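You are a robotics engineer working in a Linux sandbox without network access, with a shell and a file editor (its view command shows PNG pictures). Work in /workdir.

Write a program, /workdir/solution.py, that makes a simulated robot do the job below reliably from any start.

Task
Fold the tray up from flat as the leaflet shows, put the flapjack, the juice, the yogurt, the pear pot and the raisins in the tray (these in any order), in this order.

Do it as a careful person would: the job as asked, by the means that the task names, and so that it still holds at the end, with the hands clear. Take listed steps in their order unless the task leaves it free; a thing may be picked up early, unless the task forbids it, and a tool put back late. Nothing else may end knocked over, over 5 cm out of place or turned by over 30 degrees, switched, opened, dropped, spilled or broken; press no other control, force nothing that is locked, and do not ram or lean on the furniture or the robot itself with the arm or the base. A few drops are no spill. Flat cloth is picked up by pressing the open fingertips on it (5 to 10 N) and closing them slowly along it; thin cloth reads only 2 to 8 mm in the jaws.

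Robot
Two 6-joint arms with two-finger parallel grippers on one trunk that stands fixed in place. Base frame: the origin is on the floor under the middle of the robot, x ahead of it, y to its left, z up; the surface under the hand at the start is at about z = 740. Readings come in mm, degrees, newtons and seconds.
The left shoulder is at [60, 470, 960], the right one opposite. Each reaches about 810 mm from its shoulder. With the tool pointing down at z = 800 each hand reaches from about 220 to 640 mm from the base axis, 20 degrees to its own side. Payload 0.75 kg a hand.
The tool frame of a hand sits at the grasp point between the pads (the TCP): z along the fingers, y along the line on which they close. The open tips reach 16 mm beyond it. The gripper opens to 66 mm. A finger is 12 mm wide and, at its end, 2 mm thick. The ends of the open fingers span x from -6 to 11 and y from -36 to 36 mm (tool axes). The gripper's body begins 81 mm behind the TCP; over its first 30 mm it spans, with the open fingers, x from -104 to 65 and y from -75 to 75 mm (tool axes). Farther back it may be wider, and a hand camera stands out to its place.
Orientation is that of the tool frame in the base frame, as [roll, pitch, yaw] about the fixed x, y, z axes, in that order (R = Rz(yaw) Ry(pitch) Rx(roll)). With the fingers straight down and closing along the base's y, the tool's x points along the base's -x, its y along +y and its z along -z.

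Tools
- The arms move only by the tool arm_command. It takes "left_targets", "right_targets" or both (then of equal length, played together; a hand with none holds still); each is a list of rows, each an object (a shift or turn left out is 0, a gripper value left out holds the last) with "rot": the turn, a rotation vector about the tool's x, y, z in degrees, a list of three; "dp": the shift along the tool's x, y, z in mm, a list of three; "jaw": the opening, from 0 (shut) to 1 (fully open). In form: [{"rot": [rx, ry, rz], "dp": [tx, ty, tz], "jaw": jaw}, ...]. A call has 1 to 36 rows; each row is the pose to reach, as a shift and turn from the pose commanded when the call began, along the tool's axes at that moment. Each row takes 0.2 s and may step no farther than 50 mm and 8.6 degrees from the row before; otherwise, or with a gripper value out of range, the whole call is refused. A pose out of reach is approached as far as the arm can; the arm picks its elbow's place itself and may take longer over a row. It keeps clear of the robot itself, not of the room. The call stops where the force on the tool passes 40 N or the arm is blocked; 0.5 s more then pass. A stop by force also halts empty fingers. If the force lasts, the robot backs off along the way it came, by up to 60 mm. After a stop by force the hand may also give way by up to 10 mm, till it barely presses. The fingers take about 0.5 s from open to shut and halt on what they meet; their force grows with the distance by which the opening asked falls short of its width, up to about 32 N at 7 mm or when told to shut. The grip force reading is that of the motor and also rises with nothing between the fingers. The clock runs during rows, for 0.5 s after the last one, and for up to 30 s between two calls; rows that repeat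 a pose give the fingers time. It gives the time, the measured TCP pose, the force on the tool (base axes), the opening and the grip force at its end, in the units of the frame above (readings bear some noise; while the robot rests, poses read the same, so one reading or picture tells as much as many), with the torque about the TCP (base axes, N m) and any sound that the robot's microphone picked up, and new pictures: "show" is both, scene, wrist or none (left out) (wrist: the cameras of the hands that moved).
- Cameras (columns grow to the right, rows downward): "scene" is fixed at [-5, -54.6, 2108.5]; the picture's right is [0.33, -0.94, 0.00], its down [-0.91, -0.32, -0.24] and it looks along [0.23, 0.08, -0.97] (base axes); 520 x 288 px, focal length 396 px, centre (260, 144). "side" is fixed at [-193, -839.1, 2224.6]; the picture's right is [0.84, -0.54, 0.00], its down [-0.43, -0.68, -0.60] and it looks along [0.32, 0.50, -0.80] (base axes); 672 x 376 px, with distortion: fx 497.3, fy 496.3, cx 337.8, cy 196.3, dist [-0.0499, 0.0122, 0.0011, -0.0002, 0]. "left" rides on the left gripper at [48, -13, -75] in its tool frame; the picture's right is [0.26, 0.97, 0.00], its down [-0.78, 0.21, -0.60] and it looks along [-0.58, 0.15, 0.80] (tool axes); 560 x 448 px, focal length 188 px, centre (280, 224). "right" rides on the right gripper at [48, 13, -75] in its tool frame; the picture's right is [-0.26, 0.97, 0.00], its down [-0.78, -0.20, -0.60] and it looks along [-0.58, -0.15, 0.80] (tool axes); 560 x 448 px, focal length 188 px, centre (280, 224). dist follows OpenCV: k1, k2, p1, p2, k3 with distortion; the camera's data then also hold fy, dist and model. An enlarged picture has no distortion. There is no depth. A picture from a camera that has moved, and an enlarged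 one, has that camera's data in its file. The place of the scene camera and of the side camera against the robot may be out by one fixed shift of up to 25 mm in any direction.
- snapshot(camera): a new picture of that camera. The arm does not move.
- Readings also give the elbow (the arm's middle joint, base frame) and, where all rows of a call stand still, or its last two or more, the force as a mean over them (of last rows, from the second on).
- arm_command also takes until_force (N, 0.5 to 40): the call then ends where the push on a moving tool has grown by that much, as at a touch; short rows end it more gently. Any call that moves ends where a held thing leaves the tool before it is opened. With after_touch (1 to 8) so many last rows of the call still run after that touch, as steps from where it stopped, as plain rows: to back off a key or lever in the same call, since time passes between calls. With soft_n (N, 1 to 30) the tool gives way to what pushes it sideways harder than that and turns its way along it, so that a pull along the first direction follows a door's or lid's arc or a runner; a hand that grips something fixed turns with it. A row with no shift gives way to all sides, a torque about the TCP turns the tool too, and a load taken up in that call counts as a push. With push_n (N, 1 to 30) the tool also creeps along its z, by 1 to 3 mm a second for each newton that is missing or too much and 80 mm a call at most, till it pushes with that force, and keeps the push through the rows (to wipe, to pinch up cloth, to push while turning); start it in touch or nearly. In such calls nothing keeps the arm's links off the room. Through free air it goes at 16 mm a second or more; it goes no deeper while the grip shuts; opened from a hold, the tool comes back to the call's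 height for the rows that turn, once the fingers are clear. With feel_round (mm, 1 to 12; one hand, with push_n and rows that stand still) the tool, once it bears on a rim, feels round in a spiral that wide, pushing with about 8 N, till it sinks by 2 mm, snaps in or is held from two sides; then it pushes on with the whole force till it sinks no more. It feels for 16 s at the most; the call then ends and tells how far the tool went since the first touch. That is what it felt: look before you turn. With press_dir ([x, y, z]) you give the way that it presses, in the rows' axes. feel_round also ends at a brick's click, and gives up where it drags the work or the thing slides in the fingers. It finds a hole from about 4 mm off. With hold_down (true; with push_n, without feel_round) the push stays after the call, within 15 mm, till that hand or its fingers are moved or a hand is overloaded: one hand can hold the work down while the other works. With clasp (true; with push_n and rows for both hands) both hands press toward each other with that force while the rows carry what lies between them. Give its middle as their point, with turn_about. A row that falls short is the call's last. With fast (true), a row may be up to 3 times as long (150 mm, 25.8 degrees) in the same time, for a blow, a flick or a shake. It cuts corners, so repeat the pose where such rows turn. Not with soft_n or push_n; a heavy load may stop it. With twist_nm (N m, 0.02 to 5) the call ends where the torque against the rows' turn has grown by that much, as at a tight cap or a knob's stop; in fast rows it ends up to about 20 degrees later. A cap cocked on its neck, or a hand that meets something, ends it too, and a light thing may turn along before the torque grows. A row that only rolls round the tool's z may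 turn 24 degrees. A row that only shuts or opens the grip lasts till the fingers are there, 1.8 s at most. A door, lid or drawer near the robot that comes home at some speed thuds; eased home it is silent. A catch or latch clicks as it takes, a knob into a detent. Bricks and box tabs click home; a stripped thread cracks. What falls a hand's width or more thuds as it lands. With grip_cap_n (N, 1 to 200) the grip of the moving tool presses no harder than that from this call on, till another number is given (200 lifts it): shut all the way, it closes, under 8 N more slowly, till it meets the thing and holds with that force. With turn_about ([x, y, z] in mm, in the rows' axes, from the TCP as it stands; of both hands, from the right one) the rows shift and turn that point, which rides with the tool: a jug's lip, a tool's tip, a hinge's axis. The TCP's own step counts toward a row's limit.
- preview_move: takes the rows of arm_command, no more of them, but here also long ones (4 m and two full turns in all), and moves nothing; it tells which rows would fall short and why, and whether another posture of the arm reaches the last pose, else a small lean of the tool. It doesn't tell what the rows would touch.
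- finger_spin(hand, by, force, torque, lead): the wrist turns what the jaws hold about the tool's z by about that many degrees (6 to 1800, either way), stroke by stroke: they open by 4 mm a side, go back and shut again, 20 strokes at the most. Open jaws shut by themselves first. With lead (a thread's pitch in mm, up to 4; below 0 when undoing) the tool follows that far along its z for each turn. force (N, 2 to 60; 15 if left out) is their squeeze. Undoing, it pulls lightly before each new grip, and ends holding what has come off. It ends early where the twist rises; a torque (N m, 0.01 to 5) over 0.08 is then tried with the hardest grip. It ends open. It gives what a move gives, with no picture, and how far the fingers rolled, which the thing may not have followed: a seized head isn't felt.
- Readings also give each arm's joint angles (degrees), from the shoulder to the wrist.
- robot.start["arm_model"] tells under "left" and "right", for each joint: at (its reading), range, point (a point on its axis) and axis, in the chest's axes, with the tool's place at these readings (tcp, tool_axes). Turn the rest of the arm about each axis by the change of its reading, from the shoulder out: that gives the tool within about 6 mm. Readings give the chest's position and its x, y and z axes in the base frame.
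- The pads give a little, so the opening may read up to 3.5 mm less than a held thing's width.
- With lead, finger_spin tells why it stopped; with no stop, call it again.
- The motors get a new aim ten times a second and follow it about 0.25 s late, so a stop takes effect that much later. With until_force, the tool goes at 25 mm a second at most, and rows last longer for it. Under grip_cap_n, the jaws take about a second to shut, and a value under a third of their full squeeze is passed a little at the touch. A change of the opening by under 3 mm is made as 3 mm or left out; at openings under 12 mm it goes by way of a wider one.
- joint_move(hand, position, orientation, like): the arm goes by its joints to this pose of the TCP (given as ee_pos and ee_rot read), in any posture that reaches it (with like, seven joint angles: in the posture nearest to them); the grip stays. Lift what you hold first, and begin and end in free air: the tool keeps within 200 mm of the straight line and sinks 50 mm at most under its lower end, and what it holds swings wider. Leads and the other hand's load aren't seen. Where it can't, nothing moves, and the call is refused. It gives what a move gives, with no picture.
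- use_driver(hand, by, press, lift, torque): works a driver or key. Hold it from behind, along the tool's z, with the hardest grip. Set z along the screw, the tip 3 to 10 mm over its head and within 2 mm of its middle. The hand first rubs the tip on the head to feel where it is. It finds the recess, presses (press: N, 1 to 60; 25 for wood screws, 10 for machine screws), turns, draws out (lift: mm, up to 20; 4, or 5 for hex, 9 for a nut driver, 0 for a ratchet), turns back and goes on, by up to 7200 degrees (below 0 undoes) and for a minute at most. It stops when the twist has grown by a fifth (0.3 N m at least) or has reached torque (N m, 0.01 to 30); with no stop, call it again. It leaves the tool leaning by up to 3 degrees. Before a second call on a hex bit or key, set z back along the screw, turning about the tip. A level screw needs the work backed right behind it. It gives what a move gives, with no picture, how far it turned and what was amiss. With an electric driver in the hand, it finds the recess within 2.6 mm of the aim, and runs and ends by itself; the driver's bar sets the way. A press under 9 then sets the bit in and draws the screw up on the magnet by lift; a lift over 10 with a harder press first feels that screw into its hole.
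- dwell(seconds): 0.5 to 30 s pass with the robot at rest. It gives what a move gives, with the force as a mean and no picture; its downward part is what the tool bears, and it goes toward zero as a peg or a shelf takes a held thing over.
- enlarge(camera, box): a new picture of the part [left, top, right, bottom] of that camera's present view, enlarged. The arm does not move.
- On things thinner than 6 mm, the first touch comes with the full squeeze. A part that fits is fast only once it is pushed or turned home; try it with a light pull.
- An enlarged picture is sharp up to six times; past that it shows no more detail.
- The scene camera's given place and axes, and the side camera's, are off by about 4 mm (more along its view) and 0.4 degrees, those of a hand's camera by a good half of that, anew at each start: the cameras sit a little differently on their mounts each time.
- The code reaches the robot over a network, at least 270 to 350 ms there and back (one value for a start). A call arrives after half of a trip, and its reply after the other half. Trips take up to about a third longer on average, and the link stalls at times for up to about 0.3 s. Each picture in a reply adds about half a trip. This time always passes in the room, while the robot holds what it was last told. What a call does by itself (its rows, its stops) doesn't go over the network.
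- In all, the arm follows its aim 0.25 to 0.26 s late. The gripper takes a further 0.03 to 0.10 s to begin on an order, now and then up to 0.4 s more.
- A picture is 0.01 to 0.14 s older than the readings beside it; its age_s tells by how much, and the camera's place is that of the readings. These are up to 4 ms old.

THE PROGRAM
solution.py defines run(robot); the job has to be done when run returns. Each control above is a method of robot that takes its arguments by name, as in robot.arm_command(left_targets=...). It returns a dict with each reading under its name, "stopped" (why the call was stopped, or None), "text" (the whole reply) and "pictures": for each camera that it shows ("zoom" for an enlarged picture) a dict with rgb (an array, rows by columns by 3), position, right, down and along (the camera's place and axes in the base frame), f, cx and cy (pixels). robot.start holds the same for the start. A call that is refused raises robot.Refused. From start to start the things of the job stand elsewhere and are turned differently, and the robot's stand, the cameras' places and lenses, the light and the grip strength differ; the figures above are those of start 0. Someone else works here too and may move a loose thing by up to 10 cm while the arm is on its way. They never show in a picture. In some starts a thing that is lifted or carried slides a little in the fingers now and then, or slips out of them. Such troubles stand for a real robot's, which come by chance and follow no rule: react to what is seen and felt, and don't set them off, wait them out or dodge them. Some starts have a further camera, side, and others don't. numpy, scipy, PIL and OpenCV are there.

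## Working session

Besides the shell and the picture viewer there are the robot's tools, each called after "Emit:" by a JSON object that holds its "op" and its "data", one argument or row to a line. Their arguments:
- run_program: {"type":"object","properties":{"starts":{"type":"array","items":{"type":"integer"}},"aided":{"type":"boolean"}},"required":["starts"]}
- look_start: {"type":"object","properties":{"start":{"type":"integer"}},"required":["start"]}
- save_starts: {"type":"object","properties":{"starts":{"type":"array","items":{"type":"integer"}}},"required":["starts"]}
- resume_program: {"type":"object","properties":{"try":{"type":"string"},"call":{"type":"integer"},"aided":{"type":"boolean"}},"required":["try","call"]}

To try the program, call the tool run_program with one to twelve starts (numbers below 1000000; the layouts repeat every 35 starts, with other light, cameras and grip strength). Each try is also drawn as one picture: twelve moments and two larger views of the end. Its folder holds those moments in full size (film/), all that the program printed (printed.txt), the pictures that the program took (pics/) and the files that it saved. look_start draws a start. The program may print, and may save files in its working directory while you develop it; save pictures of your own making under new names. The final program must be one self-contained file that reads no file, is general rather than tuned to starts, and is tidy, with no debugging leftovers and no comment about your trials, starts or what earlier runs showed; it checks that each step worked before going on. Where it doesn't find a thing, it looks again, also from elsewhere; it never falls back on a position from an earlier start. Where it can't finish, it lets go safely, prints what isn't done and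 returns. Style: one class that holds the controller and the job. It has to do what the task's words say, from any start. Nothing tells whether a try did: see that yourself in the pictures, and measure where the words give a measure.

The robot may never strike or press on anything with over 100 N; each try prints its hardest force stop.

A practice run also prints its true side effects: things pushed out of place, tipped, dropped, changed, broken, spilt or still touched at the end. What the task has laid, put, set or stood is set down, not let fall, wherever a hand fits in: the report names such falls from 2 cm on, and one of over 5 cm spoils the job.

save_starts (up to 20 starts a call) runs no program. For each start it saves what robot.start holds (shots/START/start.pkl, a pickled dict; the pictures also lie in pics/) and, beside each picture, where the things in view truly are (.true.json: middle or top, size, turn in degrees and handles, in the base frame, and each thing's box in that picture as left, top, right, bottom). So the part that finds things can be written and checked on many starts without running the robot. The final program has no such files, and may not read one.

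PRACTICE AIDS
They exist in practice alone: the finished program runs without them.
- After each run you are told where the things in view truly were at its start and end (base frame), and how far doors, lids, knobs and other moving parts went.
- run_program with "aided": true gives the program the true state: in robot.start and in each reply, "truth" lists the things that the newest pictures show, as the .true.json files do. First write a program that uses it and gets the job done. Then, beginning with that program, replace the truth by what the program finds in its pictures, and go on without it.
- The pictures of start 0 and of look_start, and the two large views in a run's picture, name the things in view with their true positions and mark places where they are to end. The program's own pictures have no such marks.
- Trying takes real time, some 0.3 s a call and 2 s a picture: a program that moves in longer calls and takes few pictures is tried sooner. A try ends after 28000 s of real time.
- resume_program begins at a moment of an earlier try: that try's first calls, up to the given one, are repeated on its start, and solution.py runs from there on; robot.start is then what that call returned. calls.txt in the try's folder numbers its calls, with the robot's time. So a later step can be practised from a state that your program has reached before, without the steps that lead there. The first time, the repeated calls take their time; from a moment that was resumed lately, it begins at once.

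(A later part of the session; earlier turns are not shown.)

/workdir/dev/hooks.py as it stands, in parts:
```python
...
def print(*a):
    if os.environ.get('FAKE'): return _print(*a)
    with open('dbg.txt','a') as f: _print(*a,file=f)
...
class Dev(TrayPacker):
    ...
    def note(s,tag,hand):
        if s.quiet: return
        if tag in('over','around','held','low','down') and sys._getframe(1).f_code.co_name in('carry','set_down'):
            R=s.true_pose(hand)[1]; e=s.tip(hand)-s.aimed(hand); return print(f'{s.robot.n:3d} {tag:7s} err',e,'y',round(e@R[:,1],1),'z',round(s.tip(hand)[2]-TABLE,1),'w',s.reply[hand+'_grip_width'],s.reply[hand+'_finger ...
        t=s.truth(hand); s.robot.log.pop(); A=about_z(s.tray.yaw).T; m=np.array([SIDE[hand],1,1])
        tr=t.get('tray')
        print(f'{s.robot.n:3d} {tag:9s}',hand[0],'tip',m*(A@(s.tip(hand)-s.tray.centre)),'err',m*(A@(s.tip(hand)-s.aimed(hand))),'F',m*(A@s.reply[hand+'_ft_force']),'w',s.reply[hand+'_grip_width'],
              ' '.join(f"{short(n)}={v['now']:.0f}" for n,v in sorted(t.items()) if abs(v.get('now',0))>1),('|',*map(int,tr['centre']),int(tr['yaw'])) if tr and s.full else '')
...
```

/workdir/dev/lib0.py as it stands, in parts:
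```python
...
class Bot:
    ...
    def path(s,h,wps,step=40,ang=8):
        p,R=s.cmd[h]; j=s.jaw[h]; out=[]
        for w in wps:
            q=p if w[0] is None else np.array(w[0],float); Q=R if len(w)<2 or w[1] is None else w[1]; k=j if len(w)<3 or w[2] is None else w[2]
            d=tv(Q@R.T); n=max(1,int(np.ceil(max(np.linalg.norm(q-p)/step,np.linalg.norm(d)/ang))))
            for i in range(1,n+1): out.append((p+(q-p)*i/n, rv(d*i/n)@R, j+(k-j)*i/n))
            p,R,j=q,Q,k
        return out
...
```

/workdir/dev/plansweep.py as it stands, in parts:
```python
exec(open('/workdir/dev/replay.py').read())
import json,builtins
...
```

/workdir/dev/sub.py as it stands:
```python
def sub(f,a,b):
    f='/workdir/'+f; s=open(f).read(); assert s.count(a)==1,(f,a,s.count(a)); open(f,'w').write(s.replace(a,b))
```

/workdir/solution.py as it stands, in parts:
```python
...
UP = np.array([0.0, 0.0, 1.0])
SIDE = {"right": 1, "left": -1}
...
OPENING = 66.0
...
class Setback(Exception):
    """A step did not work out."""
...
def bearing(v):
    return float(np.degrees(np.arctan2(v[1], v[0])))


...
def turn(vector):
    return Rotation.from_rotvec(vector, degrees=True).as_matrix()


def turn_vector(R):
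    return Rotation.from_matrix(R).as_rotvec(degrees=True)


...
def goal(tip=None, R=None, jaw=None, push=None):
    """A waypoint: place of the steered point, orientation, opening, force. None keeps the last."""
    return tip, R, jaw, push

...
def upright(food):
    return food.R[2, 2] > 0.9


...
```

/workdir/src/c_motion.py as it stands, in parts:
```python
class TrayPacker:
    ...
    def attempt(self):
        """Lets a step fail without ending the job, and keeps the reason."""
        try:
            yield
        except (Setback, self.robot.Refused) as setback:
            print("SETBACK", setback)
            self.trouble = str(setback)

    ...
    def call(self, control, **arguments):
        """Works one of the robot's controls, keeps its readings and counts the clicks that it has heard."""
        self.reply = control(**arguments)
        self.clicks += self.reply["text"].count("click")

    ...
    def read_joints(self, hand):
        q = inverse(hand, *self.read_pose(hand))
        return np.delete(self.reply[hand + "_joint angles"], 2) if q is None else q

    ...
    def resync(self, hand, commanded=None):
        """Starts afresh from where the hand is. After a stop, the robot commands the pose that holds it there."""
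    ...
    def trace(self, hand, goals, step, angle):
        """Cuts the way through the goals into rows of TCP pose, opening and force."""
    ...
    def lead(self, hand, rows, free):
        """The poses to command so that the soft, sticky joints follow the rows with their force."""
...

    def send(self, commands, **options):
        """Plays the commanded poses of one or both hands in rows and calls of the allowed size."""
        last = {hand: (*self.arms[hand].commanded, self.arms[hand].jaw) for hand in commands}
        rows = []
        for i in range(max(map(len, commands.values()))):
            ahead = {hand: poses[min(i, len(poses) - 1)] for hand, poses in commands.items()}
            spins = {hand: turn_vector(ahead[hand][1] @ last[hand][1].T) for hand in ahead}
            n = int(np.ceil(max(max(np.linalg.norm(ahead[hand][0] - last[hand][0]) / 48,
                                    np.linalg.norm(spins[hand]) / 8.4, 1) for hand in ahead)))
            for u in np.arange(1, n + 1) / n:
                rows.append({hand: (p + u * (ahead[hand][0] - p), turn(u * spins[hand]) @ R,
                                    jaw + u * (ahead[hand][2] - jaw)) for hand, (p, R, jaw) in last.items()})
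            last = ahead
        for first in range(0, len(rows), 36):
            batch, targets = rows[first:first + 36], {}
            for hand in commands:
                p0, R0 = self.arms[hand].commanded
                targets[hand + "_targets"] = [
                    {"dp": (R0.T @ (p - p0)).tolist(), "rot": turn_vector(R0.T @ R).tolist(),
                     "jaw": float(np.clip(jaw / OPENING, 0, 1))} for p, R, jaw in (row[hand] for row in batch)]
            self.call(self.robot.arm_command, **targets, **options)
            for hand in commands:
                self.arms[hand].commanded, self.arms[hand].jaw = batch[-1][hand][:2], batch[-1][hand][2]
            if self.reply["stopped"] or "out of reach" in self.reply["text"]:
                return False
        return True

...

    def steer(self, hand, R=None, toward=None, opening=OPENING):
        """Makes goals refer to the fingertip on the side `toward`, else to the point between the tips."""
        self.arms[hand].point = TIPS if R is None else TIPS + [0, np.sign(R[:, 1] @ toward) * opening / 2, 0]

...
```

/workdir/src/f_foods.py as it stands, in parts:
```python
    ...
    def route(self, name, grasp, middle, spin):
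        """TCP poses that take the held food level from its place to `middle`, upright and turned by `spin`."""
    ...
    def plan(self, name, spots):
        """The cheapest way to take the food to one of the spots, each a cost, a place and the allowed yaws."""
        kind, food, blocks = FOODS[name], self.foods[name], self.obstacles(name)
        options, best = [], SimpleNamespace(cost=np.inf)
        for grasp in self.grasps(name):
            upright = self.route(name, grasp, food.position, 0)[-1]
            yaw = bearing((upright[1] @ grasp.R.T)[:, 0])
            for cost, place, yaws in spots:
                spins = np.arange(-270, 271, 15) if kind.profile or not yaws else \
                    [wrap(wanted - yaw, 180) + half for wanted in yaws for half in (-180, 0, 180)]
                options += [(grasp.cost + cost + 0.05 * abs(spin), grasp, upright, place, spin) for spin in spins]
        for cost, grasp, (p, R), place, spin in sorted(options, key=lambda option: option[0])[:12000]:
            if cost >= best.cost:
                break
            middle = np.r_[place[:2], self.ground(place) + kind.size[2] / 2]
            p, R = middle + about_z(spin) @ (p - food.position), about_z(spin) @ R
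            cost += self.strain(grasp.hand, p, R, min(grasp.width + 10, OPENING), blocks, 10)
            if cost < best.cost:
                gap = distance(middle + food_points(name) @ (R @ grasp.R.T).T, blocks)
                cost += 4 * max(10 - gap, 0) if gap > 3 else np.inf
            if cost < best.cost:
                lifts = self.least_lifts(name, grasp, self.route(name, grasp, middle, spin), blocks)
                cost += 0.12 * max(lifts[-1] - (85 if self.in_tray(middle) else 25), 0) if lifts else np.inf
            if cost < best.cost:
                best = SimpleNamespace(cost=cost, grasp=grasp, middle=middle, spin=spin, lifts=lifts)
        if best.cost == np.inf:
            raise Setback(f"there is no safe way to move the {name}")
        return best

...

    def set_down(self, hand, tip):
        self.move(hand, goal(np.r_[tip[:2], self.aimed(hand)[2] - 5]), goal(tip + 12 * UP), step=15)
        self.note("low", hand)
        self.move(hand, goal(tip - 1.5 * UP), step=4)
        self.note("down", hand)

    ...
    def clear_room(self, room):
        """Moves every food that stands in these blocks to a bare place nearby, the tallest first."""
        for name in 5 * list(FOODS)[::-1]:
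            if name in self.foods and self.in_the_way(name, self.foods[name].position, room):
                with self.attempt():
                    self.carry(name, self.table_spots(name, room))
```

```bash
cd /workdir && grep -n -A40 "CARRY pear" runs/080_start60/dbg.txt | cut -c1-220 | head -120
```

```text
16:CARRY pear pot 80
17-PLAN pear pot right w 56 lean 0 gcost 0 cost 7 from [ 390.9 -458.3  764. ] to [ 440. -620.  764.] spin 0 lift 25 25 t 143.4
18- 88 held    err [-0.2  1.9 -0.9] y 1.9 z 25.1 w 51.2 9.1
19- 90 low     err [ 0.  -0.7 -0.3] y -0.7 z 36.9 w 51.2 8.5
20- 91 down    err [-0.2 -0.3  1.5] y -0.3 z 25.2 w 51.2 8.7
21-  seen pear pot [ 440.7 -620.   764. ] 3 1.0 0.93 true [435.0, -623.0, 764.0] -122.0 0
22-DRAG right [ 576.8 -350.7  740. ] [ 488.  -391.1  740. ] [ 0.  0. -1.] 0
23-CARRY flapjack 94
24-PLAN flapjack right w 36 lean 0 gcost 1 cost 28 from [ 588.2 -428.9  751. ] to [ 520. -700.  751.] spin 0 lift 25 115 t 168.9
25-102 held    err [-2.  -1.2 -1.7] y 1.5 z 1.3 w 35.7 3.9
26-104 low     err [-1.5 -2.8  0.5] y 0.7 z 13.8 w 35.7 3.9
27-105 down    err [-1.5 -1.9  0.7] y 0.8 z 0.5 w 35.8 3.5
28-  seen flapjack [ 518.7 -700.7  751. ] 73 1.0 0.97 true [512.0, -704.0, 751.0] -107.0 0
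29-120 dragged   r tip [215.9 -10.2   0.9] err [-1.3 -5.7  0.9] F [-0.3  9.1  3.9] w 2.2  
30-BLANK right meant [ 411.  -184.1  -90. ] seen [ 403.2 -184.4] -89.8 [402.0, -186.0, 741.0] -90.0 t 218.3
31-DRAG right [ 403.5 -254.4  743. ] [ 398.3 -115.   743. ] [-0.  -0.5 -0.9] 0.04480591658964326
32-135 dragged   r tip [-77.8  -1.7   6.1] err [-8.4  2.9  3.1] F [10.  -4.  12.4] w 2.6  
33-BLANK right meant [398.  -45.  -89.8] seen [402.7 -42.4] -89.6 [403.0, -44.0, 741.0] -90.0 t 240.6
34-== checkpoint slid call 139
35-INSPECT right 151 [400.9 -36.8 -89.8] 0.75 [ 0  0 -1  0  1 -1 -1] [400.0, -39.0] -90.0 [0 ? 0 0 0 -0 ?] t 262.8
36-STEP lift_ear ('right', 1)
37-154 peel in   r tip [176.4 100.6   4. ] err [-6.1  3.6  4. ] F [10.2 -7.4  0.2] w 65.9 rbe=2 
38-156 peel up   r tip [161.8  99.4  45.1] err [-0.5  2.4 -6.5] F [12.3 -9.   4.9] w 65.9 rbe=38 
39-INSPECT right 164 [400.6 -33.7 -88.8] 0.76 [ 0 14  0  1  1 -1 -1] [400.0, -36.0] -89.0 [0 ? 0 0 0 -0 ?] t 289.7
40-STEP start_wall ('right', 1)
41-167 pinch     r tip [149.4 102.1   3.5] err [-0.6  0.6 -1. ] F [-1.7  2.1  5.4] w 43.5 rbe=14 
42-169 turned    r tip [149.5  92.2  21.8] err [-0.5  2.  -0.7] F [ 2.5 -2.4  6.2] w 43.5 bw=51 rbe=12 
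43-INSPECT right 178 [400.7 -33.7 -88.8] 0.74 [22 13  0  0  1  0 -1] [400.0, -36.0] -89.0 [23 ? 0 0 -0 0 ?] t 322.7
44-STEP raise_wall ('right', 1)
45-180 behind    r tip [ 94.  139.6   3.7] err [ 2.   0.7 -2.4] F [ 0.7 -0.6  2.4] w 65.4 bw=23 rbe=13 
46-182 upright   r tip [91.6 82.7 40.2] err [-0.4  3.2 -2.1] F [-6.2 11.3 -3.8] w 65.9 bw=82 rbe=13 
47-184 fork      r tip [92.3 87.8 44. ] err [-2.7  3.8  3. ] F [ 0.  -3.1  1.5] w 65.8 bw=88 rbe=-34 
48-187 over      r tip [95.1 45.5 28. ] err [3.1 5.8 8.6] F [ 4.   6.2 20.4] w 65.0 bw=145 lbe=-22 rbe=-24 
49-INSPECT right 196 [400.3 -33.4 -89. ] 0.63 [ 89 -19   0   0   0   0   0] [400.0, -36.0] -89.0 [89 ? 0 0 -0 0 ?] t 373.2
50-INSPECT right 208 [399.8 -32.5 -89.1] 0.65 [ 89 -19   1   0   0   0   0] [399.0, -35.0] -89.0 [89 -18 0 ? 0 0 ?] t 397.6
51-STEP lift_ear ('right', -1)
52-211 peel in   r tip [179.5 -94.8   0.8] err [-3.   2.2  0.8] F [12.1 -4.7 -0.6] w 65.9 bw=89 lbe=-19 
53-213 peel up   r tip [159.3 -95.1  50.4] err [-3.   1.9 -1.2] F [13.3 -4.2  7.5] w 65.9 bw=89 lbe=-19 rfe=44 
54-INSPECT right 221 [400.3 -29.  -89.7] 0.62 [ 89 -19  -1  18   0   0   0] [399.0, -31.0] -90.0 [89 -18 0 ? 0 0 ?] t 424.9
55-STEP start_wall ('right', -1)
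56-224 pinch     r tip [ 151.3 -100.4    3.9] err [ 1.3  1.1 -0.6] F [0.  0.6 4.7] w 43.5 bw=89 lbe=-19 rfe=17 
--
130:CARRY pear pot 483
131-PLAN pear pot right w 56 lean 10 gcost 9 cost 19 from [ 440.1 -619.8  764. ] to [424.7 -81.5 766.8] spin -45 lift 25 85 t 1036.3
132-490 held    err [-0.1  1.5 -1.4] y 1.5 z 24.4 w 50.9 8.7
133-FOLLOW right [398.9 -26.8 -89.2] [(array([400.1, -25.6, -89.1]), 0.88, 162), (array([400.1, -25.6, -89.1]), 0.88, 162)] 40220 40220
134-494 low     err [ 0.2 -1.6 -1.6] y -1.0 z 37.6 w 51.5 5.5
135-   !! 495 stopped in row 4 (right hand): the held thing left the tool; the commanded pose is now the measured one
136-SETBACK a move ended early: stopped in row 4 (right hand): the held thing left the tool; the commanded pose is now the measured one
137-FOLLOW right [400.1 -25.6 -89.1] [(array([400. , -25.6, -89.1]), 0.98, 205), (array([400. , -25.6, -89.1]), 0.98, 205)] 21695 21695
138:CARRY pear pot 499
139-MOVED pear pot [ 440.1 -619.8  764. ] [430.8 -79.5 764. ]
140-PLAN pear pot right w 56 lean 40 gcost 54 cost 56 from [429.7 -84.4 764. ] to [431.8 -80.1 766.8] spin 0 lift 25 25 t 1093.1
141-526 held    err [ 1.6  1.5 -0.9] y 2.2 z 27.3 w 49.4 4.5
142-FOLLOW right [400.  -25.6 -89.1] [(array([400.2, -23.4, -89.8]), 0.63, 59), (array([400.2, -23.3, -89.7]), 0.62, 58)] 80667 80660
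143-529 low     err [ 0.6  0.8 -0.8] y 1.0 z 41.3 w 49.4 5.0
144-530 down    err [ 1.7  1.5 -0.1] y 2.3 z 28.4 w 49.4 4.2
145-  seen pear pot [431.4 -78.3 766.8] 1 1.0 0.66 true [430.0, -77.0, 767.0] -175.0 0
146-CARRY raisins 533
147-PLAN raisins left w 24 lean 0 gcost 6 cost 12 from [280.7 261.4 776. ] to [431.   31.7 778.8] spin -21 lift 25 85 t 1119.7
148-541 held    err [-1.6  1.3 -1.5] y 1.0 z 40.5 w 23.5 8.3
149-FOLLOW left [400.2 -23.4 -89.8] [(array([400.8, -23.4, -89.6]), 0.98, 160), (array([401. , -58.4, -89.6]), 0.86, 161)] 31824 31522
150-544 low     err [-0.8  1.  -3.2] y 0.7 z 52.1 w 23.5 8.4
151-545 down    err [ 0.  -0.1  1.6] y -0.0 z 43.4 w 23.5 7.8
152-  seen raisins [431.9  30.5 776. ] 91 1.0 0.86 true [432.0, 26.0, 779.0] 90.0 0
153-CARRY yogurt 549
154-PLAN yogurt right w 42 lean 0 gcost 2 cost 2 from [ 539.1 -533.9  783. ] to [370.1 -78.6 785.8] spin 0 lift 25 85 t 1149.9
155-559 held    err [-0.1  2.2 -0.9] y 2.2 z 30.1 w 40.5 4.7
156-FOLLOW right [400.8 -23.4 -89.6] [(array([399.5, -26.7, -89.2]), 0.76, 205), (array([399.5, -26.7, -89.2]), 0.76, 205)] 33916 33916
157-563 low     err [ 1.1 -2.6  1.3] y -2.5 z 46.2 w 40.6 5.8
158-564 down    err [ 2.5 -1.1  4.4] y -1.0 z 35.8 w 40.8 5.6
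159-  seen yogurt [372.1 -83.3 783. ] 0 1.0 0.85 true [372.0, -85.0, 786.0] 133.0 0
160-CARRY juice 568
161-PLAN juice left w 38 lean 0 gcost 3 cost 5 from [521.8 377.5 792.5] to [367.7  27.9 795.3] spin 12 lift 25 95 t 1187.6
162-576 held    err [ 0.6 -0.7 -3.6] y -0.6 z 68.4 w 37.1 7.4
163-FOLLOW left [399.5 -26.7 -89.2] [(array([399.8, -25. , -89.2]), 0.9, 214), (array([399.8, -25. , -89.2]), 0.9, 214)] 20791 20791
164-579 low     err [-2.9 -0.1 -1.1] y -0.1 z 82.1 w 37.1 6.8
165-580 down    err [-1.4 -2.3  7. ] y -2.3 z 76.7 w 37.3 8.0
166-  seen juice [370.2  27.5 792.5] 1 1.0 0.69 true [367.0, 23.0, 795.0] 1.0 0
167-FOLLOW right [399.8 -25.  -89.2] [(array([400.2, -26.1, -89.1]), 0.98, 204), (array([400.2, -26.1, -89.1]), 0.98, 204)] 17180 17180
168-END {'flapjack', 'juice', 'pear pot', 'raisins', 'yogurt'} a move ended early: stopped in row 4 (right hand): the held thing left the tool; the commanded pose is now the measured one 1222.7
```

```bash
cd /workdir && grep -n -B22 -A25 "!! 476" runs/080_start51/dbg.txt | cut -c1-240; cat dev/sub.py; ls runs | tail -20; du -sh runs; df -h . | tail -1; nproc
```

```text
106-400 pinched   l tip [106.   -1.1  14.5] err [-3.8 -1.1  2.5] F [-2.7  0.9  3.8] w 15.4 bw=86 fw=90 lbe=90 lfe=90 liw=110 low=90 lwt=70 rbe=79 rfe=81 
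107-402 eased     l tip [108.1  -2.5  14.3] err [ 2.2 -1.3 -0.2] F [-1.1  1.   2.8] w 8.6 bw=86 fw=90 lbe=90 lfe=90 liw=110 low=90 lwt=71 rbe=79 rfe=81 
108-   !! 403 heard: click, click
109-405 floor     l tip [108.1  -5.5   1.6] err [-1.7 -5.5 -2.4] F [ 5.  -8.1 21.3] w 9.0 bw=88 fw=90 lbe=90 lfe=90 liw=98 low=90 lwt=82 rbe=79 rfe=81 
110-INSPECT left 414 [399.6 -40.  -91.9] 0.76 [91 85 90 85 90 90 90] [405.0, -40.0] -92.0 [88 ? 90 ? 90 82 97] t 868.9
111-418 pressed   l tip [108.4  -2.3  54.5] err [-0.6 -2.3 -2.5] F [-8.5  9.6 35. ] w 65.0 bw=88 fw=90 lbe=90 lfe=90 liw=88 low=89 lwt=91 rbe=79 rfe=81 
112-HEIGHT 2
113-INSPECT left 426 [399.6 -39.9 -92. ] 0.75 [92 86 90 85 90 89 90] [404.0, -40.0] -92.0 [88 ? 90 ? 90 91 88] t 896.3
114-INSPECT right 438 [399.2 -36.1 -92. ] 0.7 [89 84 90 84  1  0  0] [403.0, -37.0] -92.0 [88 79 90 81 ? ? ?] t 922.7
115-STEP lift_flap ('right',)
116-441 peel in   r tip [221.2   4.3   1. ] err [-3.3  4.3  1. ] F [10.9 -2.9 -0.3] w 65.9 fw=90 lfe=90 liw=88 low=90 lwt=91 rbe=79 
117-443 peel up   r tip [195.7   4.2  47.4] err [ 1.4  4.2 -3. ] F [11.5 -3.5  6.7] w 65.9 lfe=90 liw=88 low=90 lwt=91 rbe=79 rfe=81 riw=19 rwt=41 
118-INSPECT right 451 [399.1 -35.1 -91.7] 0.71 [89 84 90 85  1 16  4] [403.0, -35.0] -91.0 [88 79 90 81 ? ? ?] t 949.1
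119-STEP raise_end ('right',)
120-454 under     r tip [218.5   1.    5.1] err [-1.5  1.   0.1] F [ 2.3 -4.   1.4] w 65.6 fw=90 lbe=90 lfe=90 liw=88 low=90 lwt=91 riw=5 rwt=17 
121-456 curled    r tip [170.5   2.7  34.8] err [ 6.8  2.7 -2.1] F [ 9.8 -4.7  3.3] w 65.9 lfe=90 liw=88 low=90 lwt=91 rbe=79 rfe=81 riw=14 row=18 rwt=41 
122-458 low       r tip [182.    0.4   1.2] err [-0.   0.4 -0.6] F [ 4.7 -3.6  4.4] w 65.9 lfe=90 liw=88 low=90 lwt=91 rbe=79 rfe=81 riw=8 row=8 rwt=24 
123-460 under2    r tip [154.3  -0.4  14. ] err [ 1.8 -0.4 -4.9] F [ 1.7 -0.1 -6.6] w 65.9 lfe=90 liw=88 low=90 lwt=91 rbe=80 rfe=84 riw=7 row=27 rwt=25 
124-462 end up    r tip [112.6   0.5  41. ] err [ 1.9  0.5 -1.2] F [ 6.5 -4.6  2.2] w 65.9 lfe=90 liw=88 low=90 lwt=91 rbe=90 rfe=90 riw=7 row=90 rwt=20 
125-INSPECT right 470 [399.3 -35.9 -91.7] 0.7 [89 83 88 81 52 17  7] [403.0, -35.0] -91.0 [88 86 89 86 ? ? 7] t 988.4
126-STEP lock_end ('right',)
127-475 low       r tip [99.6 -2.2 12. ] err [-3.4 -2.2  1. ] F [ 1.7 -4.1  2.6] w 30.4 lfe=90 liw=88 low=90 lwt=91 rbe=90 rfe=90 riw=57 row=90 rwt=99 
128:   !! 476 stopped in row 2 (left hand): the force on the tool passed its limit at 40 N (the readings are from after the stop); the commanded pose is now the measured one
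129-SETBACK a move ended early: stopped in row 2 (left hand): the force on the tool passed its limit at 40 N (the readings are from after the stop); the commanded pose is now the measured one
130-INSPECT right 485 [398.5 -56.1 -91.6] 0.81 [90 83 88 82 53 36 54] [402.0, -56.0] -91.0 [88 86 89 87 ? ? 34] t 1020.8
131-INSPECT right 497 [397.  -54.  -91.6] 0.74 [89 83 89 82 53 33 56] [401.0, -53.0] -91.0 [88 86 89 87 ? ? ?] t 1044.4
132-STEP lock_end ('right',)
133-502 low       r tip [101.6  -2.8  10.7] err [-1.4 -2.8 -0.3] F [ 3.5 -1.9  2.5] w 30.1 lbe=90 liw=88 low=90 lwt=91 rbe=90 rfe=90 riw=66 row=89 rwt=94 
134-504 pinched   r tip [107.4  -2.8  11.8] err [-2.4 -2.8 -0.2] F [-5.   3.  -0.5] w 8.3 lbe=90 liw=88 low=90 lwt=91 rbe=90 rfe=90 riw=109 row=90 rwt=71 
135-   !! 505 heard: click, click
136-507 floor     r tip [107.6  -7.2   3. ] err [-2.2 -7.2 -1. ] F [-5.   0.6 20.8] w 9.0 lbe=90 liw=88 low=90 lwt=91 rbe=90 rfe=90 riw=100 row=90 rwt=81 
137-INSPECT right 516 [396.7 -52.3 -91.5] 0.72 [91 85 89 87 91 90 90] [400.0, -52.0] -91.0 [89 ? 89 ? 90 ? 98] t 1084.2
138-520 pressed   r tip [109.5  -1.5  55.9] err [ 0.5 -1.5 -1.1] F [-3.7  1.6 35. ] w 65.6 lbe=90 liw=88 low=90 lwt=91 rbe=90 rfe=90 riw=90 row=90 rwt=89 
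139-HEIGHT 2
140-INSPECT right 528 [396.5 -52.4 -91.5] 0.73 [91 85 89 87 91 90 90] [400.0, -52.0] -91.0 [89 ? 89 ? 90 ? 90] t 1111.1
141-== checkpoint folded call 532
142-FOLLOW right [396.5 -52.4 -91.5] [(array([395.1, -52.2, -91.6]), 0.97, 211), (array([395.1, -52.2, -91.6]), 0.97, 211)] 23268 23268
143-CARRY flapjack 535
144-PLAN flapjack right w 36 lean 0 gcost 2 cost 24 from [ 401.5 -520.1  751. ] to [395.1 -52.2 753.8] spin -40 lift 25 85 t 1132.6
145-543 held    err [-1.5  1.1 -1.8] y 1.8 z 1.2 w 35.8 3.8
146-FOLLOW right [395.1 -52.2 -91.6] [(array([395.2, -52.4, -91.5]), 0.83, 252), (array([395.2, -52.4, -91.5]), 0.83, 252)] 57568 57568
147-547 low     err [-0.5 -0.4 -2.6] y -0.4 z 13.4 w 35.8 3.1
148-548 down    err [ 0.2 -0.6  0.3] y -0.6 z 2.8 w 35.8 3.2
149-  seen flapjack [395.3 -53.4 751. ] -2 1.0 0.97 true [400.0, -54.0, 754.0] -2.0 0
150-CARRY pear pot 552
151-PLAN pear pot right w 56 lean 10 gcost 8 cost 15 from [ 280.6 -560.   764. ] to [ 418.7 -108.   766.8] spin -45 lift 25 85 t 1167.3
152-559 held    err [-0.1 -1.5  0.7] y -1.5 z 26.5 w 51.2 7.6
153-FOLLOW right [395.2 -52.4 -91.5] [(array([396.2, -51. , -91.5]), 0.91, 167), (array([396.2, -51. , -91.5]), 0.91, 167)] 40545 40545
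def sub(f,a,b):
    f='/workdir/'+f; s=open(f).read(); assert s.count(a)==1,(f,a,s.count(a)); open(f,'w').write(s.replace(a,b))
077_start35
078_start36
079_start30
079_start35
079_start39
079_start41
079_start43
079_start44
079_start45
079_start46
080_start47
080_start49
080_start51
080_start52
080_start54
080_start55
080_start56
080_start57
080_start59
080_start60
6.5G	runs
/dev/vda        252G  8.2G   73G  11% /
2
```

```bash
cd /workdir && cp -r src dev/src_bak_080 && cat > /tmp/ed.py <<'EOF'
import sys,re
sys.path.insert(0,'/workdir/dev')
from sub import sub
s=open('/workdir/src/c_motion.py').read()
a=s.index("    def send(self, commands"); b=s.index("    def steer(self")
new='''    def send(self, hand, commands, **options):
        """Plays the commanded poses in rows and calls of the allowed size; tells whether all were reached."""
        arm, rows = self.arms[hand], []
        for (p, R, jaw), (next_p, next_R, next_jaw) in zip([(*arm.commanded, arm.jaw)] + commands, commands):
            spin = turn_vector(next_R @ R.T)
            n = int(np.ceil(max(np.linalg.norm(next_p - p) / 48, np.linalg.norm(spin) / 8.4, 1)))
            rows += [(p + u * (next_p - p), turn(u * spin) @ R, jaw + u * (next_jaw - jaw)) for u in np.arange(1, n + 1) / n]
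        for first in range(0, len(rows), 36):
            batch, (p0, R0) = rows[first:first + 36], arm.commanded
            targets = [{"dp": (R0.T @ (p - p0)).tolist(), "rot": turn_vector(R0.T @ R).tolist(),
                        "jaw": float(np.clip(jaw / OPENING, 0, 1))} for p, R, jaw in batch]
            self.call(self.robot.arm_command, **{hand + "_targets": targets}, **options)
            arm.commanded, arm.jaw = batch[-1][:2], batch[-1][2]
            if self.reply["stopped"] or "out of reach" in self.reply["text"]:
                return False
        return True

    def move(self, hand, *goals, free=False, step=30.0, angle=6.0, **options):
        """Moves the hand through the goals. In free air the miss at the end trims later moves."""
        arm, rows = self.arms[hand], self.trace(hand, goals, step, angle)
        commands, joints, heading = self.lead(hand, rows, free)
        if not self.send(hand, commands, **options):
            for each in SIDE if self.reply["stopped"] else [hand]:
                self.resync(each)
            raise Setback(f"a move ended early: {self.reply['stopped'] or 'out of reach'}")
        arm.aim, arm.push, arm.joints, arm.heading = rows[-1][:2], rows[-1][3], joints, heading
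        if free:
            arm.joints = self.read_joints(hand)
            arm.bias = arm.bias + 0.5 * np.clip(joints - arm.joints, -1, 1) * (heading != 0)

'''
open('/workdir/src/c_motion.py','w').write(s[:a]+new+s[b:])
sub('src/f_foods.py','''            upright = self.route(name, grasp, food.position, 0)[-1]
            yaw = bearing((upright[1] @ grasp.R.T)[:, 0])''','''            righted = self.route(name, grasp, food.position, 0)[-1]
            yaw = bearing((righted[1] @ grasp.R.T)[:, 0])''')
sub('src/f_foods.py','grasp, upright, place, spin)','grasp, righted, place, spin)')
sub('src/f_foods.py','''    def set_down(self, hand, tip):
''','''    def set_down(self, hand, tip):
        """Lowers the held food until it stands. A stop on the last millimetres means that it has touched down."""
''')
sub('src/f_foods.py','''        self.move(hand, goal(tip - 1.5 * UP), step=4)
''','''        with self.attempt():
            self.move(hand, goal(tip - 1.5 * UP), step=4)
''')
EOF
python3 /tmp/ed.py && cat > mk.sh <<'EOF'
#!/bin/bash
cd /workdir
if [ "$1" = final ]; then cat src/*.py | grep -vE '^\s*(self\.note(_[a-z]+)?\(|print\("(STEP|SETBACK|HEIGHT|MOVED|FOLLOW|DRAG)")' > solution.py; else cat src/*.py dev/hooks.py dev/$1.py > solution.py; fi
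python3 -c "import ast;ast.parse(open('solution.py').read())"
EOF
./mk.sh final && grep -n "note\|print" solution.py; wc -l solution.py; python3 -m pyflakes solution.py 2>&1 | head; cat > /tmp/unused.py <<'EOF'
import ast,re
src=open('/workdir/solution.py').read(); t=ast.parse(src)
for n in ast.walk(t):
    if isinstance(n,(ast.FunctionDef,)):
        if len(re.findall(r'\b'+n.name+r'\b',src))<2: print('unused fn',n.name)
        st={x.id for x in ast.walk(n) if isinstance(x,ast.Name) and isinstance(x.ctx,ast.Store)}|{a.arg for a in n.args.args}
        ld={x.id for x in ast.walk(n) if isinstance(x,ast.Name) and isinstance(x.ctx,ast.Load)}
        if st-ld-{'_'}: print(n.name,st-ld-{'_'})
for n in t.body:
    if isinstance(n,ast.Assign):
        for x in n.targets:
            if len(re.findall(r'\b'+x.id+r'\b',src))<2: print('unused const',x.id)
    if isinstance(n,(ast.Import,ast.ImportFrom)):
        for a in n.names:
            if len(re.findall(r'\b'+(a.asname or a.name)+r'\b',src))<2: print('unused import',a.name)
print(max(len(l) for l in src.split('\n')))
EOF
python3 /tmp/unused.py; ls dev; cat dev/replay.py
```

```text
1549:            print(f"Not done: {', '.join(undone)}. The last trouble: {self.trouble}.")
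1553 solution.py
python3.13: No module named pyflakes
unused fn __init__
in_the_way {'self'}
work_room {'self'}
147
all.py
c1.py
c2.py
col.py
crop.py
cview.py
e1.py
e10.py
e11.py
e12.py
e13.py
e14.py
e15.py
e16.py
e17.py
e18.py
e19.py
e2.py
e20.py
e3.py
e4.py
e5.py
e6.py
e7.py
e8.py
e9.py
f1.py
f2.py
f3.py
f4.py
f5.py
fake.py
foodeval.py
fview.py
g1.py
g2.py
g3.py
g4.py
h1.py
h2.py
hooks.py
i0.py
i1.py
i2.py
i3.py
j1.py
k1.py
k2.py
k3.py
k4.py
k5.py
k6.py
k7.py
kin.py
lib0.py
lib1.py
lib2.py
m1.py
m2.py
mont.py
plansweep.py
plot.py
pnp0.py
rect.py
replay.py
src_bak_047
src_bak_054
src_bak_058
src_bak_072
src_bak_074
src_bak_079
src_bak_080
sub.py
sweep.py
t1.py
t2.py
t3.py
t4.py
t5.py
t6.py
t7.py
t8.py
t9.py
import sys,glob,pickle,time
exec(''.join(open(f).read() for f in sorted(glob.glob('/workdir/src/*.py'))).replace('self.setup()','pass'))
np.set_printoptions(precision=1, suppress=True, linewidth=200, legacy="1.25")
class Rep:
    def snapshot(s,camera): return s.cur
def replay(run,ck='cal'):
    st,log=pickle.load(open(f'/workdir/runs/{run}/log.pkl','rb')); r=Rep(); r.start=st
    n,d=pickle.load(open(f'/workdir/runs/{run}/ck_{ck}.pkl','rb'))
    j=TrayPacker.__new__(TrayPacker); j.robot=r; j.__dict__.update(d); j.chroma={c:table_chroma(p) for c,p in st['pictures'].items()} if 'scene' in st.get('pictures',{}) else j.chroma; V=[]; T={}
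    for n,k,kw,rep in log:
        T.update({t['name']:t for t in rep.get('truth',[])})
        if k=='snapshot' and kw['camera'] in SIDE:
            r.cur=rep; h=kw['camera']; j.arms[h].jaw=rep.get(h+'_grip_width',66); v=j.look(h); v.n=n; v.rgb=rep['pictures'][h]['rgb']; v.truth={t['name']:t for t in rep.get('truth',[])}; V.append(v)
    return j,V,T
def draw(v,parts,col=(255,255,0),im=None,k=2):
    if im is None: im=cv2.resize(v.rgb,None,fx=k,fy=k,interpolation=cv2.INTER_CUBIC)
    for p in parts: cv2.polylines(im,[cv2.convexHull((((np.clip(project(v,p),-1e4,1e4)+.5)*k-.5)*16).astype(np.int32))],1,col,1,16,4)
    return im
def grid(ims,cols,f='/workdir/v/m.png'):
    while len(ims)%cols: ims.append(ims[0]*0)
    cv2.imwrite(f,np.vstack([np.hstack(ims[i:i+cols]) for i in range(0,len(ims),cols)])[...,::-1])
```

Emit:
{"op": "run_program", "data": {
  "starts": [108,112,113,118,120,128,131,132,133,134,136,137],
  "aided": false
}}

```text
start 108: the program ran to its end; ended at 1278 s after 569 calls; force stops 0; side effects: none; picture: runs/081_start108/film.png
truly, at the start (base frame, mm): tray middle [478.0, -33.0, 741.0], turned 85.0 degrees; flapjack middle [598.0, -297.0, 751.0], turned -132.0 degrees; tray inside top [474.0, -32.0, 743.0], turned 85.0 degrees; juice middle [630.0, 300.0, 792.0], turned -84.0 degrees; yogurt middle [706.0, -280.0, 783.0], turned 161.0 degrees; pear pot middle [446.0, -354.0, 764.0], turned -98.0 degrees; raisins middle [599.0, 230.0, 776.0], turned -77.0 degrees
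truly, at the end (base frame, mm): tray middle [396.0, -44.0, 741.0], turned 86.0 degrees; flapjack middle [394.0, -44.0, 754.0], turned 176.0 degrees; tray inside top [392.0, -44.0, 743.0], turned 86.0 degrees; juice middle [372.0, 14.0, 795.0], turned -94.0 degrees; yogurt middle [364.0, -90.0, 786.0], turned 146.0 degrees; pear pot middle [420.0, -104.0, 767.0], turned -143.0 degrees; raisins middle [431.0, 6.0, 779.0], turned -94.0 degrees; tray left wall top middle [389.0, -154.0, 794.0], turned to 90.7 degrees (shut 90.0, open 0.0); tray left outer wall middle [388.0, -157.0, 768.0], turned to 89.5 degrees (shut 90.0, open 0.0); tray left back ear middle [346.0, -151.0, 767.0], turned to 89.6 degrees (shut 90.0, open 0.0); tray left inner wall middle [389.0, -150.0, 768.0], turned to 88.5 degrees (shut 90.0, open 0.0); tray left front ear middle [431.0, -157.0, 767.0], turned to 89.6 degrees (shut 90.0, open 0.0); tray right wall top middle [404.0, 66.0, 795.0], turned to 87.6 degrees (shut 90.0, open 0.0); tray right back ear middle [361.0, 69.0, 767.0], turned to 89.6 degrees (shut 90.0, open 0.0); tray right outer wall middle [404.0, 69.0, 768.0], turned to 89.5 degrees (shut 90.0, open 0.0); tray right inner wall middle [403.0, 62.0, 769.0], turned to 91.6 degrees (shut 90.0, open 0.0)
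truly, parts that move: tray left inner wall turns from 90 (shut) to 0 (open) degrees: 0 at the start, 0 to 109.7 on the way, 88.5 at the end; tray left wall top turns from 90 (shut) to 0 (open) degrees: 0 at the start, 0 to 99.4 on the way, 90.7 at the end; tray left back ear turns from 90 (shut) to 0 (open) degrees: 0 at the start, -54.2 to 140.3 on the way, 89.6 at the end; tray left outer wall turns from 90 (shut) to 0 (open) degrees: 0 at the start, 0 to 90.5 on the way, 89.5 at the end; tray left front ear turns from 90 (shut) to 0 (open) degrees: 0 at the start, -38.9 to 138.4 on the way, 89.6 at the end; tray right inner wall turns from 90 (shut) to 0 (open) degrees: 0 at the start, 0 to 124.9 on the way, 91.6 at the end; tray right back ear turns from 90 (shut) to 0 (open) degrees: 0 at the start, -28.7 to 139.1 on the way, 89.6 at the end; tray right wall top turns from 90 (shut) to 0 (open) degrees: 0 at the start, 0 to 89.2 on the way, 87.6 at the end

start 112: the program ran to its end; ended at 1087 s after 486 calls; force stops 0; side effects: none; picture: runs/081_start112/film.png
truly, at the start (base frame, mm): tray middle [423.0, -91.0, 741.0], turned 72.0 degrees; flapjack middle [472.0, -526.0, 751.0], turned -112.0 degrees; tray inside top [419.0, -90.0, 743.0], turned 72.0 degrees; juice middle [259.0, 2.0, 792.0], turned 63.0 degrees; yogurt middle [494.0, -342.0, 783.0], turned 45.0 degrees; pear pot middle [297.0, -388.0, 764.0], turned -168.0 degrees; raisins middle [246.0, 323.0, 776.0], turned 156.0 degrees; tray left inner wall middle [362.0, -281.0, 741.0], turned to 0.0 degrees (shut 90.0, open 0.0); tray left wall top middle [371.0, -253.0, 741.0], turned to 0.0 degrees (shut 90.0, open 0.0); tray right back ear middle [370.0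, 77.0, 741.0], turned to 0.0 degrees (shut 90.0, open 0.0); tray back wall middle [324.0, -60.0, 741.0], turned to 0.0 degrees (shut 90.0, open 0.0); tray left outer wall middle [380.0, -225.0, 741.0], turned to 0.0 degrees (shut 90.0, open 0.0); tray right outer wall middle [465.0, 42.0, 741.0], turned to 0.0 degrees (shut 90.0, open 0.0); tray left front ear middle [476.0, -260.0, 741.0], turned to 0.0 degrees (shut 90.0, open 0.0); tray right wall top middle [474.0, 70.0, 741.0], turned to 0.0 degrees (shut 90.0, open 0.0); tray right inner wall middle [483.0, 98.0, 741.0], turned to 0.0 degrees (shut 90.0, open 0.0)
truly, at the end (base frame, mm): tray middle [402.0, -34.0, 741.0], turned 86.0 degrees; flapjack middle [403.0, -32.0, 754.0], turned 177.0 degrees; tray inside top [398.0, -34.0, 743.0], turned 86.0 degrees; juice middle [368.0, 21.0, 795.0], turned 86.0 degrees; yogurt middle [371.0, -87.0, 786.0], turned 44.0 degrees; pear pot middle [431.0, -84.0, 767.0], turned -169.0 degrees; raisins middle [429.0, 26.0, 779.0], turned -179.0 degrees; tray left wall top middle [395.0, -144.0, 795.0], turned to 87.7 degrees (shut 90.0, open 0.0); tray left outer wall middle [394.0, -147.0, 768.0], turned to 89.5 degrees (shut 90.0, open 0.0); tray left back ear middle [352.0, -141.0, 767.0], turned to 89.6 degrees (shut 90.0, open 0.0); tray left inner wall middle [395.0, -140.0, 769.0], turned to 91.5 degrees (shut 90.0, open 0.0); tray left front ear middle [437.0, -146.0, 767.0], turned to 89.6 degrees (shut 90.0, open 0.0); tray right wall top middle [409.0, 76.0, 794.0], turned to 90.8 degrees (shut 90.0, open 0.0); tray right back ear middle [367.0, 79.0, 767.0], turned to 89.6 degrees (shut 90.0, open 0.0); disposables pack middle [731.0, 488.0, 810.0], turned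 -96.0 degrees; tray right outer wall middle [409.0, 80.0, 768.0], turned to 89.5 degrees (shut 90.0, open 0.0)
truly, parts that move: tray left inner wall turns from 90 (shut) to 0 (open) degrees: 0 at the start, 0 to 108.6 on the way, 91.5 at the end; tray left wall top turns from 90 (shut) to 0 (open) degrees: 0 at the start, 0 to 99.4 on the way, 87.7 at the end; tray right back ear turns from 90 (shut) to 0 (open) degrees: 0 at the start, -24.3 to 139.5 on the way, 89.6 at the end; tray back wall turns from 90 (shut) to 0 (open) degrees: 0 at the start, 0 to 151.4 on the way, 89.4 at the end; tray left outer wall turns from 90 (shut) to 0 (open) degrees: 0 at the start, 0 to 90.4 on the way, 89.5 at the end; tray right outer wall turns from 90 (shut) to 0 (open) degrees: 0 at the start, 0 to 90.4 on the way, 89.5 at the end; tray left front ear turns from 90 (shut) to 0 (open) degrees: 0 at the start, -34.3 to 140 on the way, 89.6 at the end; tray right wall top turns from 90 (shut) to 0 (open) degrees: 0 at the start, 0 to 99.4 on the way, 90.8 at the end

start 113: the program ran to its end; ended at 1392 s after 647 calls; force stops 0; side effects: none; picture: runs/081_start113/film.png
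truly, at the start (base frame, mm): tray middle [475.0, -3.0, 741.0], turned -95.0 degrees; flapjack middle [619.0, -372.0, 751.0], turned -35.0 degrees; tray inside top [479.0, -3.0, 743.0], turned -95.0 degrees; juice middle [363.0, 219.0, 792.0], turned 77.0 degrees; yogurt middle [607.0, -282.0, 783.0], turned -3.0 degrees; pear pot middle [489.0, -328.0, 764.0], turned -107.0 degrees; raisins middle [471.0, 314.0, 776.0], turned 115.0 degrees; tray right inner wall middle [458.0, -201.0, 741.0], turned to 0.0 degrees (shut 90.0, open 0.0); tray left front ear middle [386.0, 150.0, 741.0], turned to 0.0 degrees (shut 90.0, open 0.0); tray right wall top middle [460.0, -172.0, 741.0], turned to 0.0 degrees (shut 90.0, open 0.0); tray right outer wall middle [463.0, -142.0, 741.0], turned to 0.0 degrees (shut 90.0, open 0.0); tray right front ear middle [361.0, -138.0, 741.0], turned to 0.0 degrees (shut 90.0, open 0.0); tray front wall middle [372.0, 6.0, 741.0], turned to 0.0 degrees (shut 90.0, open 0.0); tray left outer wall middle [487.0, 137.0, 741.0], turned to 0.0 degrees (shut 90.0, open 0.0); tray left wall top middle [490.0, 167.0, 741.0], turned to 0.0 degrees (shut 90.0, open 0.0); tray right back ear middle [564.0, -155.0, 741.0], turned to 0.0 degrees (shut 90.0, open 0.0)
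truly, at the end (base frame, mm): tray middle [392.0, -44.0, 741.0], turned -92.0 degrees; flapjack middle [391.0, -45.0, 754.0], turned -2.0 degrees; tray inside top [396.0, -44.0, 743.0], turned -92.0 degrees; juice middle [363.0, 13.0, 795.0], turned 88.0 degrees; yogurt middle [364.0, -95.0, 786.0], turned -3.0 degrees; pear pot middle [424.0, -95.0, 767.0], turned -104.0 degrees; raisins middle [426.0, 11.0, 779.0], turned 88.0 degrees; tray right wall top middle [388.0, -154.0, 794.0], turned to 91.5 degrees (shut 90.0, open 0.0); tray right outer wall middle [388.0, -157.0, 768.0], turned to 89.5 degrees (shut 90.0, open 0.0); tray right front ear middle [346.0, -153.0, 767.0], turned to 89.6 degrees (shut 90.0, open 0.0); tray right inner wall middle [388.0, -150.0, 768.0], turned to 87.8 degrees (shut 90.0, open 0.0); tray right back ear middle [431.0, -156.0, 767.0], turned to 89.6 degrees (shut 90.0, open 0.0); tray left wall top middle [396.0, 66.0, 794.0], turned to 89.1 degrees (shut 90.0, open 0.0); tray left front ear middle [354.0, 68.0, 767.0], turned to 89.6 degrees (shut 90.0, open 0.0); tray left outer wall middle [396.0, 69.0, 768.0], turned to 89.5 degrees (shut 90.0, open 0.0); tray left inner wall middle [396.0, 62.0, 768.0], turned to 90.2 degrees (shut 90.0, open 0.0)
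truly, parts that move: tray right inner wall turns from 90 (shut) to 0 (open) degrees: 0 at the start, 0 to 110 on the way, 87.8 at the end; tray left front ear turns from 90 (shut) to 0 (open) degrees: 0 at the start, -14.4 to 136.1 on the way, 89.6 at the end; tray right wall top turns from 90 (shut) to 0 (open) degrees: 0 at the start, 0 to 99.1 on the way, 91.5 at the end; tray right outer wall turns from 90 (shut) to 0 (open) degrees: 0 at the start, -0.3 to 90.5 on the way, 89.5 at the end; tray right front ear turns from 90 (shut) to 0 (open) degrees: 0 at the start, -36.3 to 141 on the way, 89.6 at the end; tray front wall turns from 90 (shut) to 0 (open) degrees: 0 at the start, 0 to 147.3 on the way, 89.4 at the end; tray left outer wall turns from 90 (shut) to 0 (open) degrees: 0 at the start, 0 to 90.6 on the way, 89.5 at the end; tray left wall top turns from 90 (shut) to 0 (open) degrees: 0 at the start, 0 to 90.5 on the way, 89.1 at the end

start 118: the program ran to its end; ended at 1136 s after 511 calls; force stops 0; side effects: none; picture: runs/081_start118/film.png
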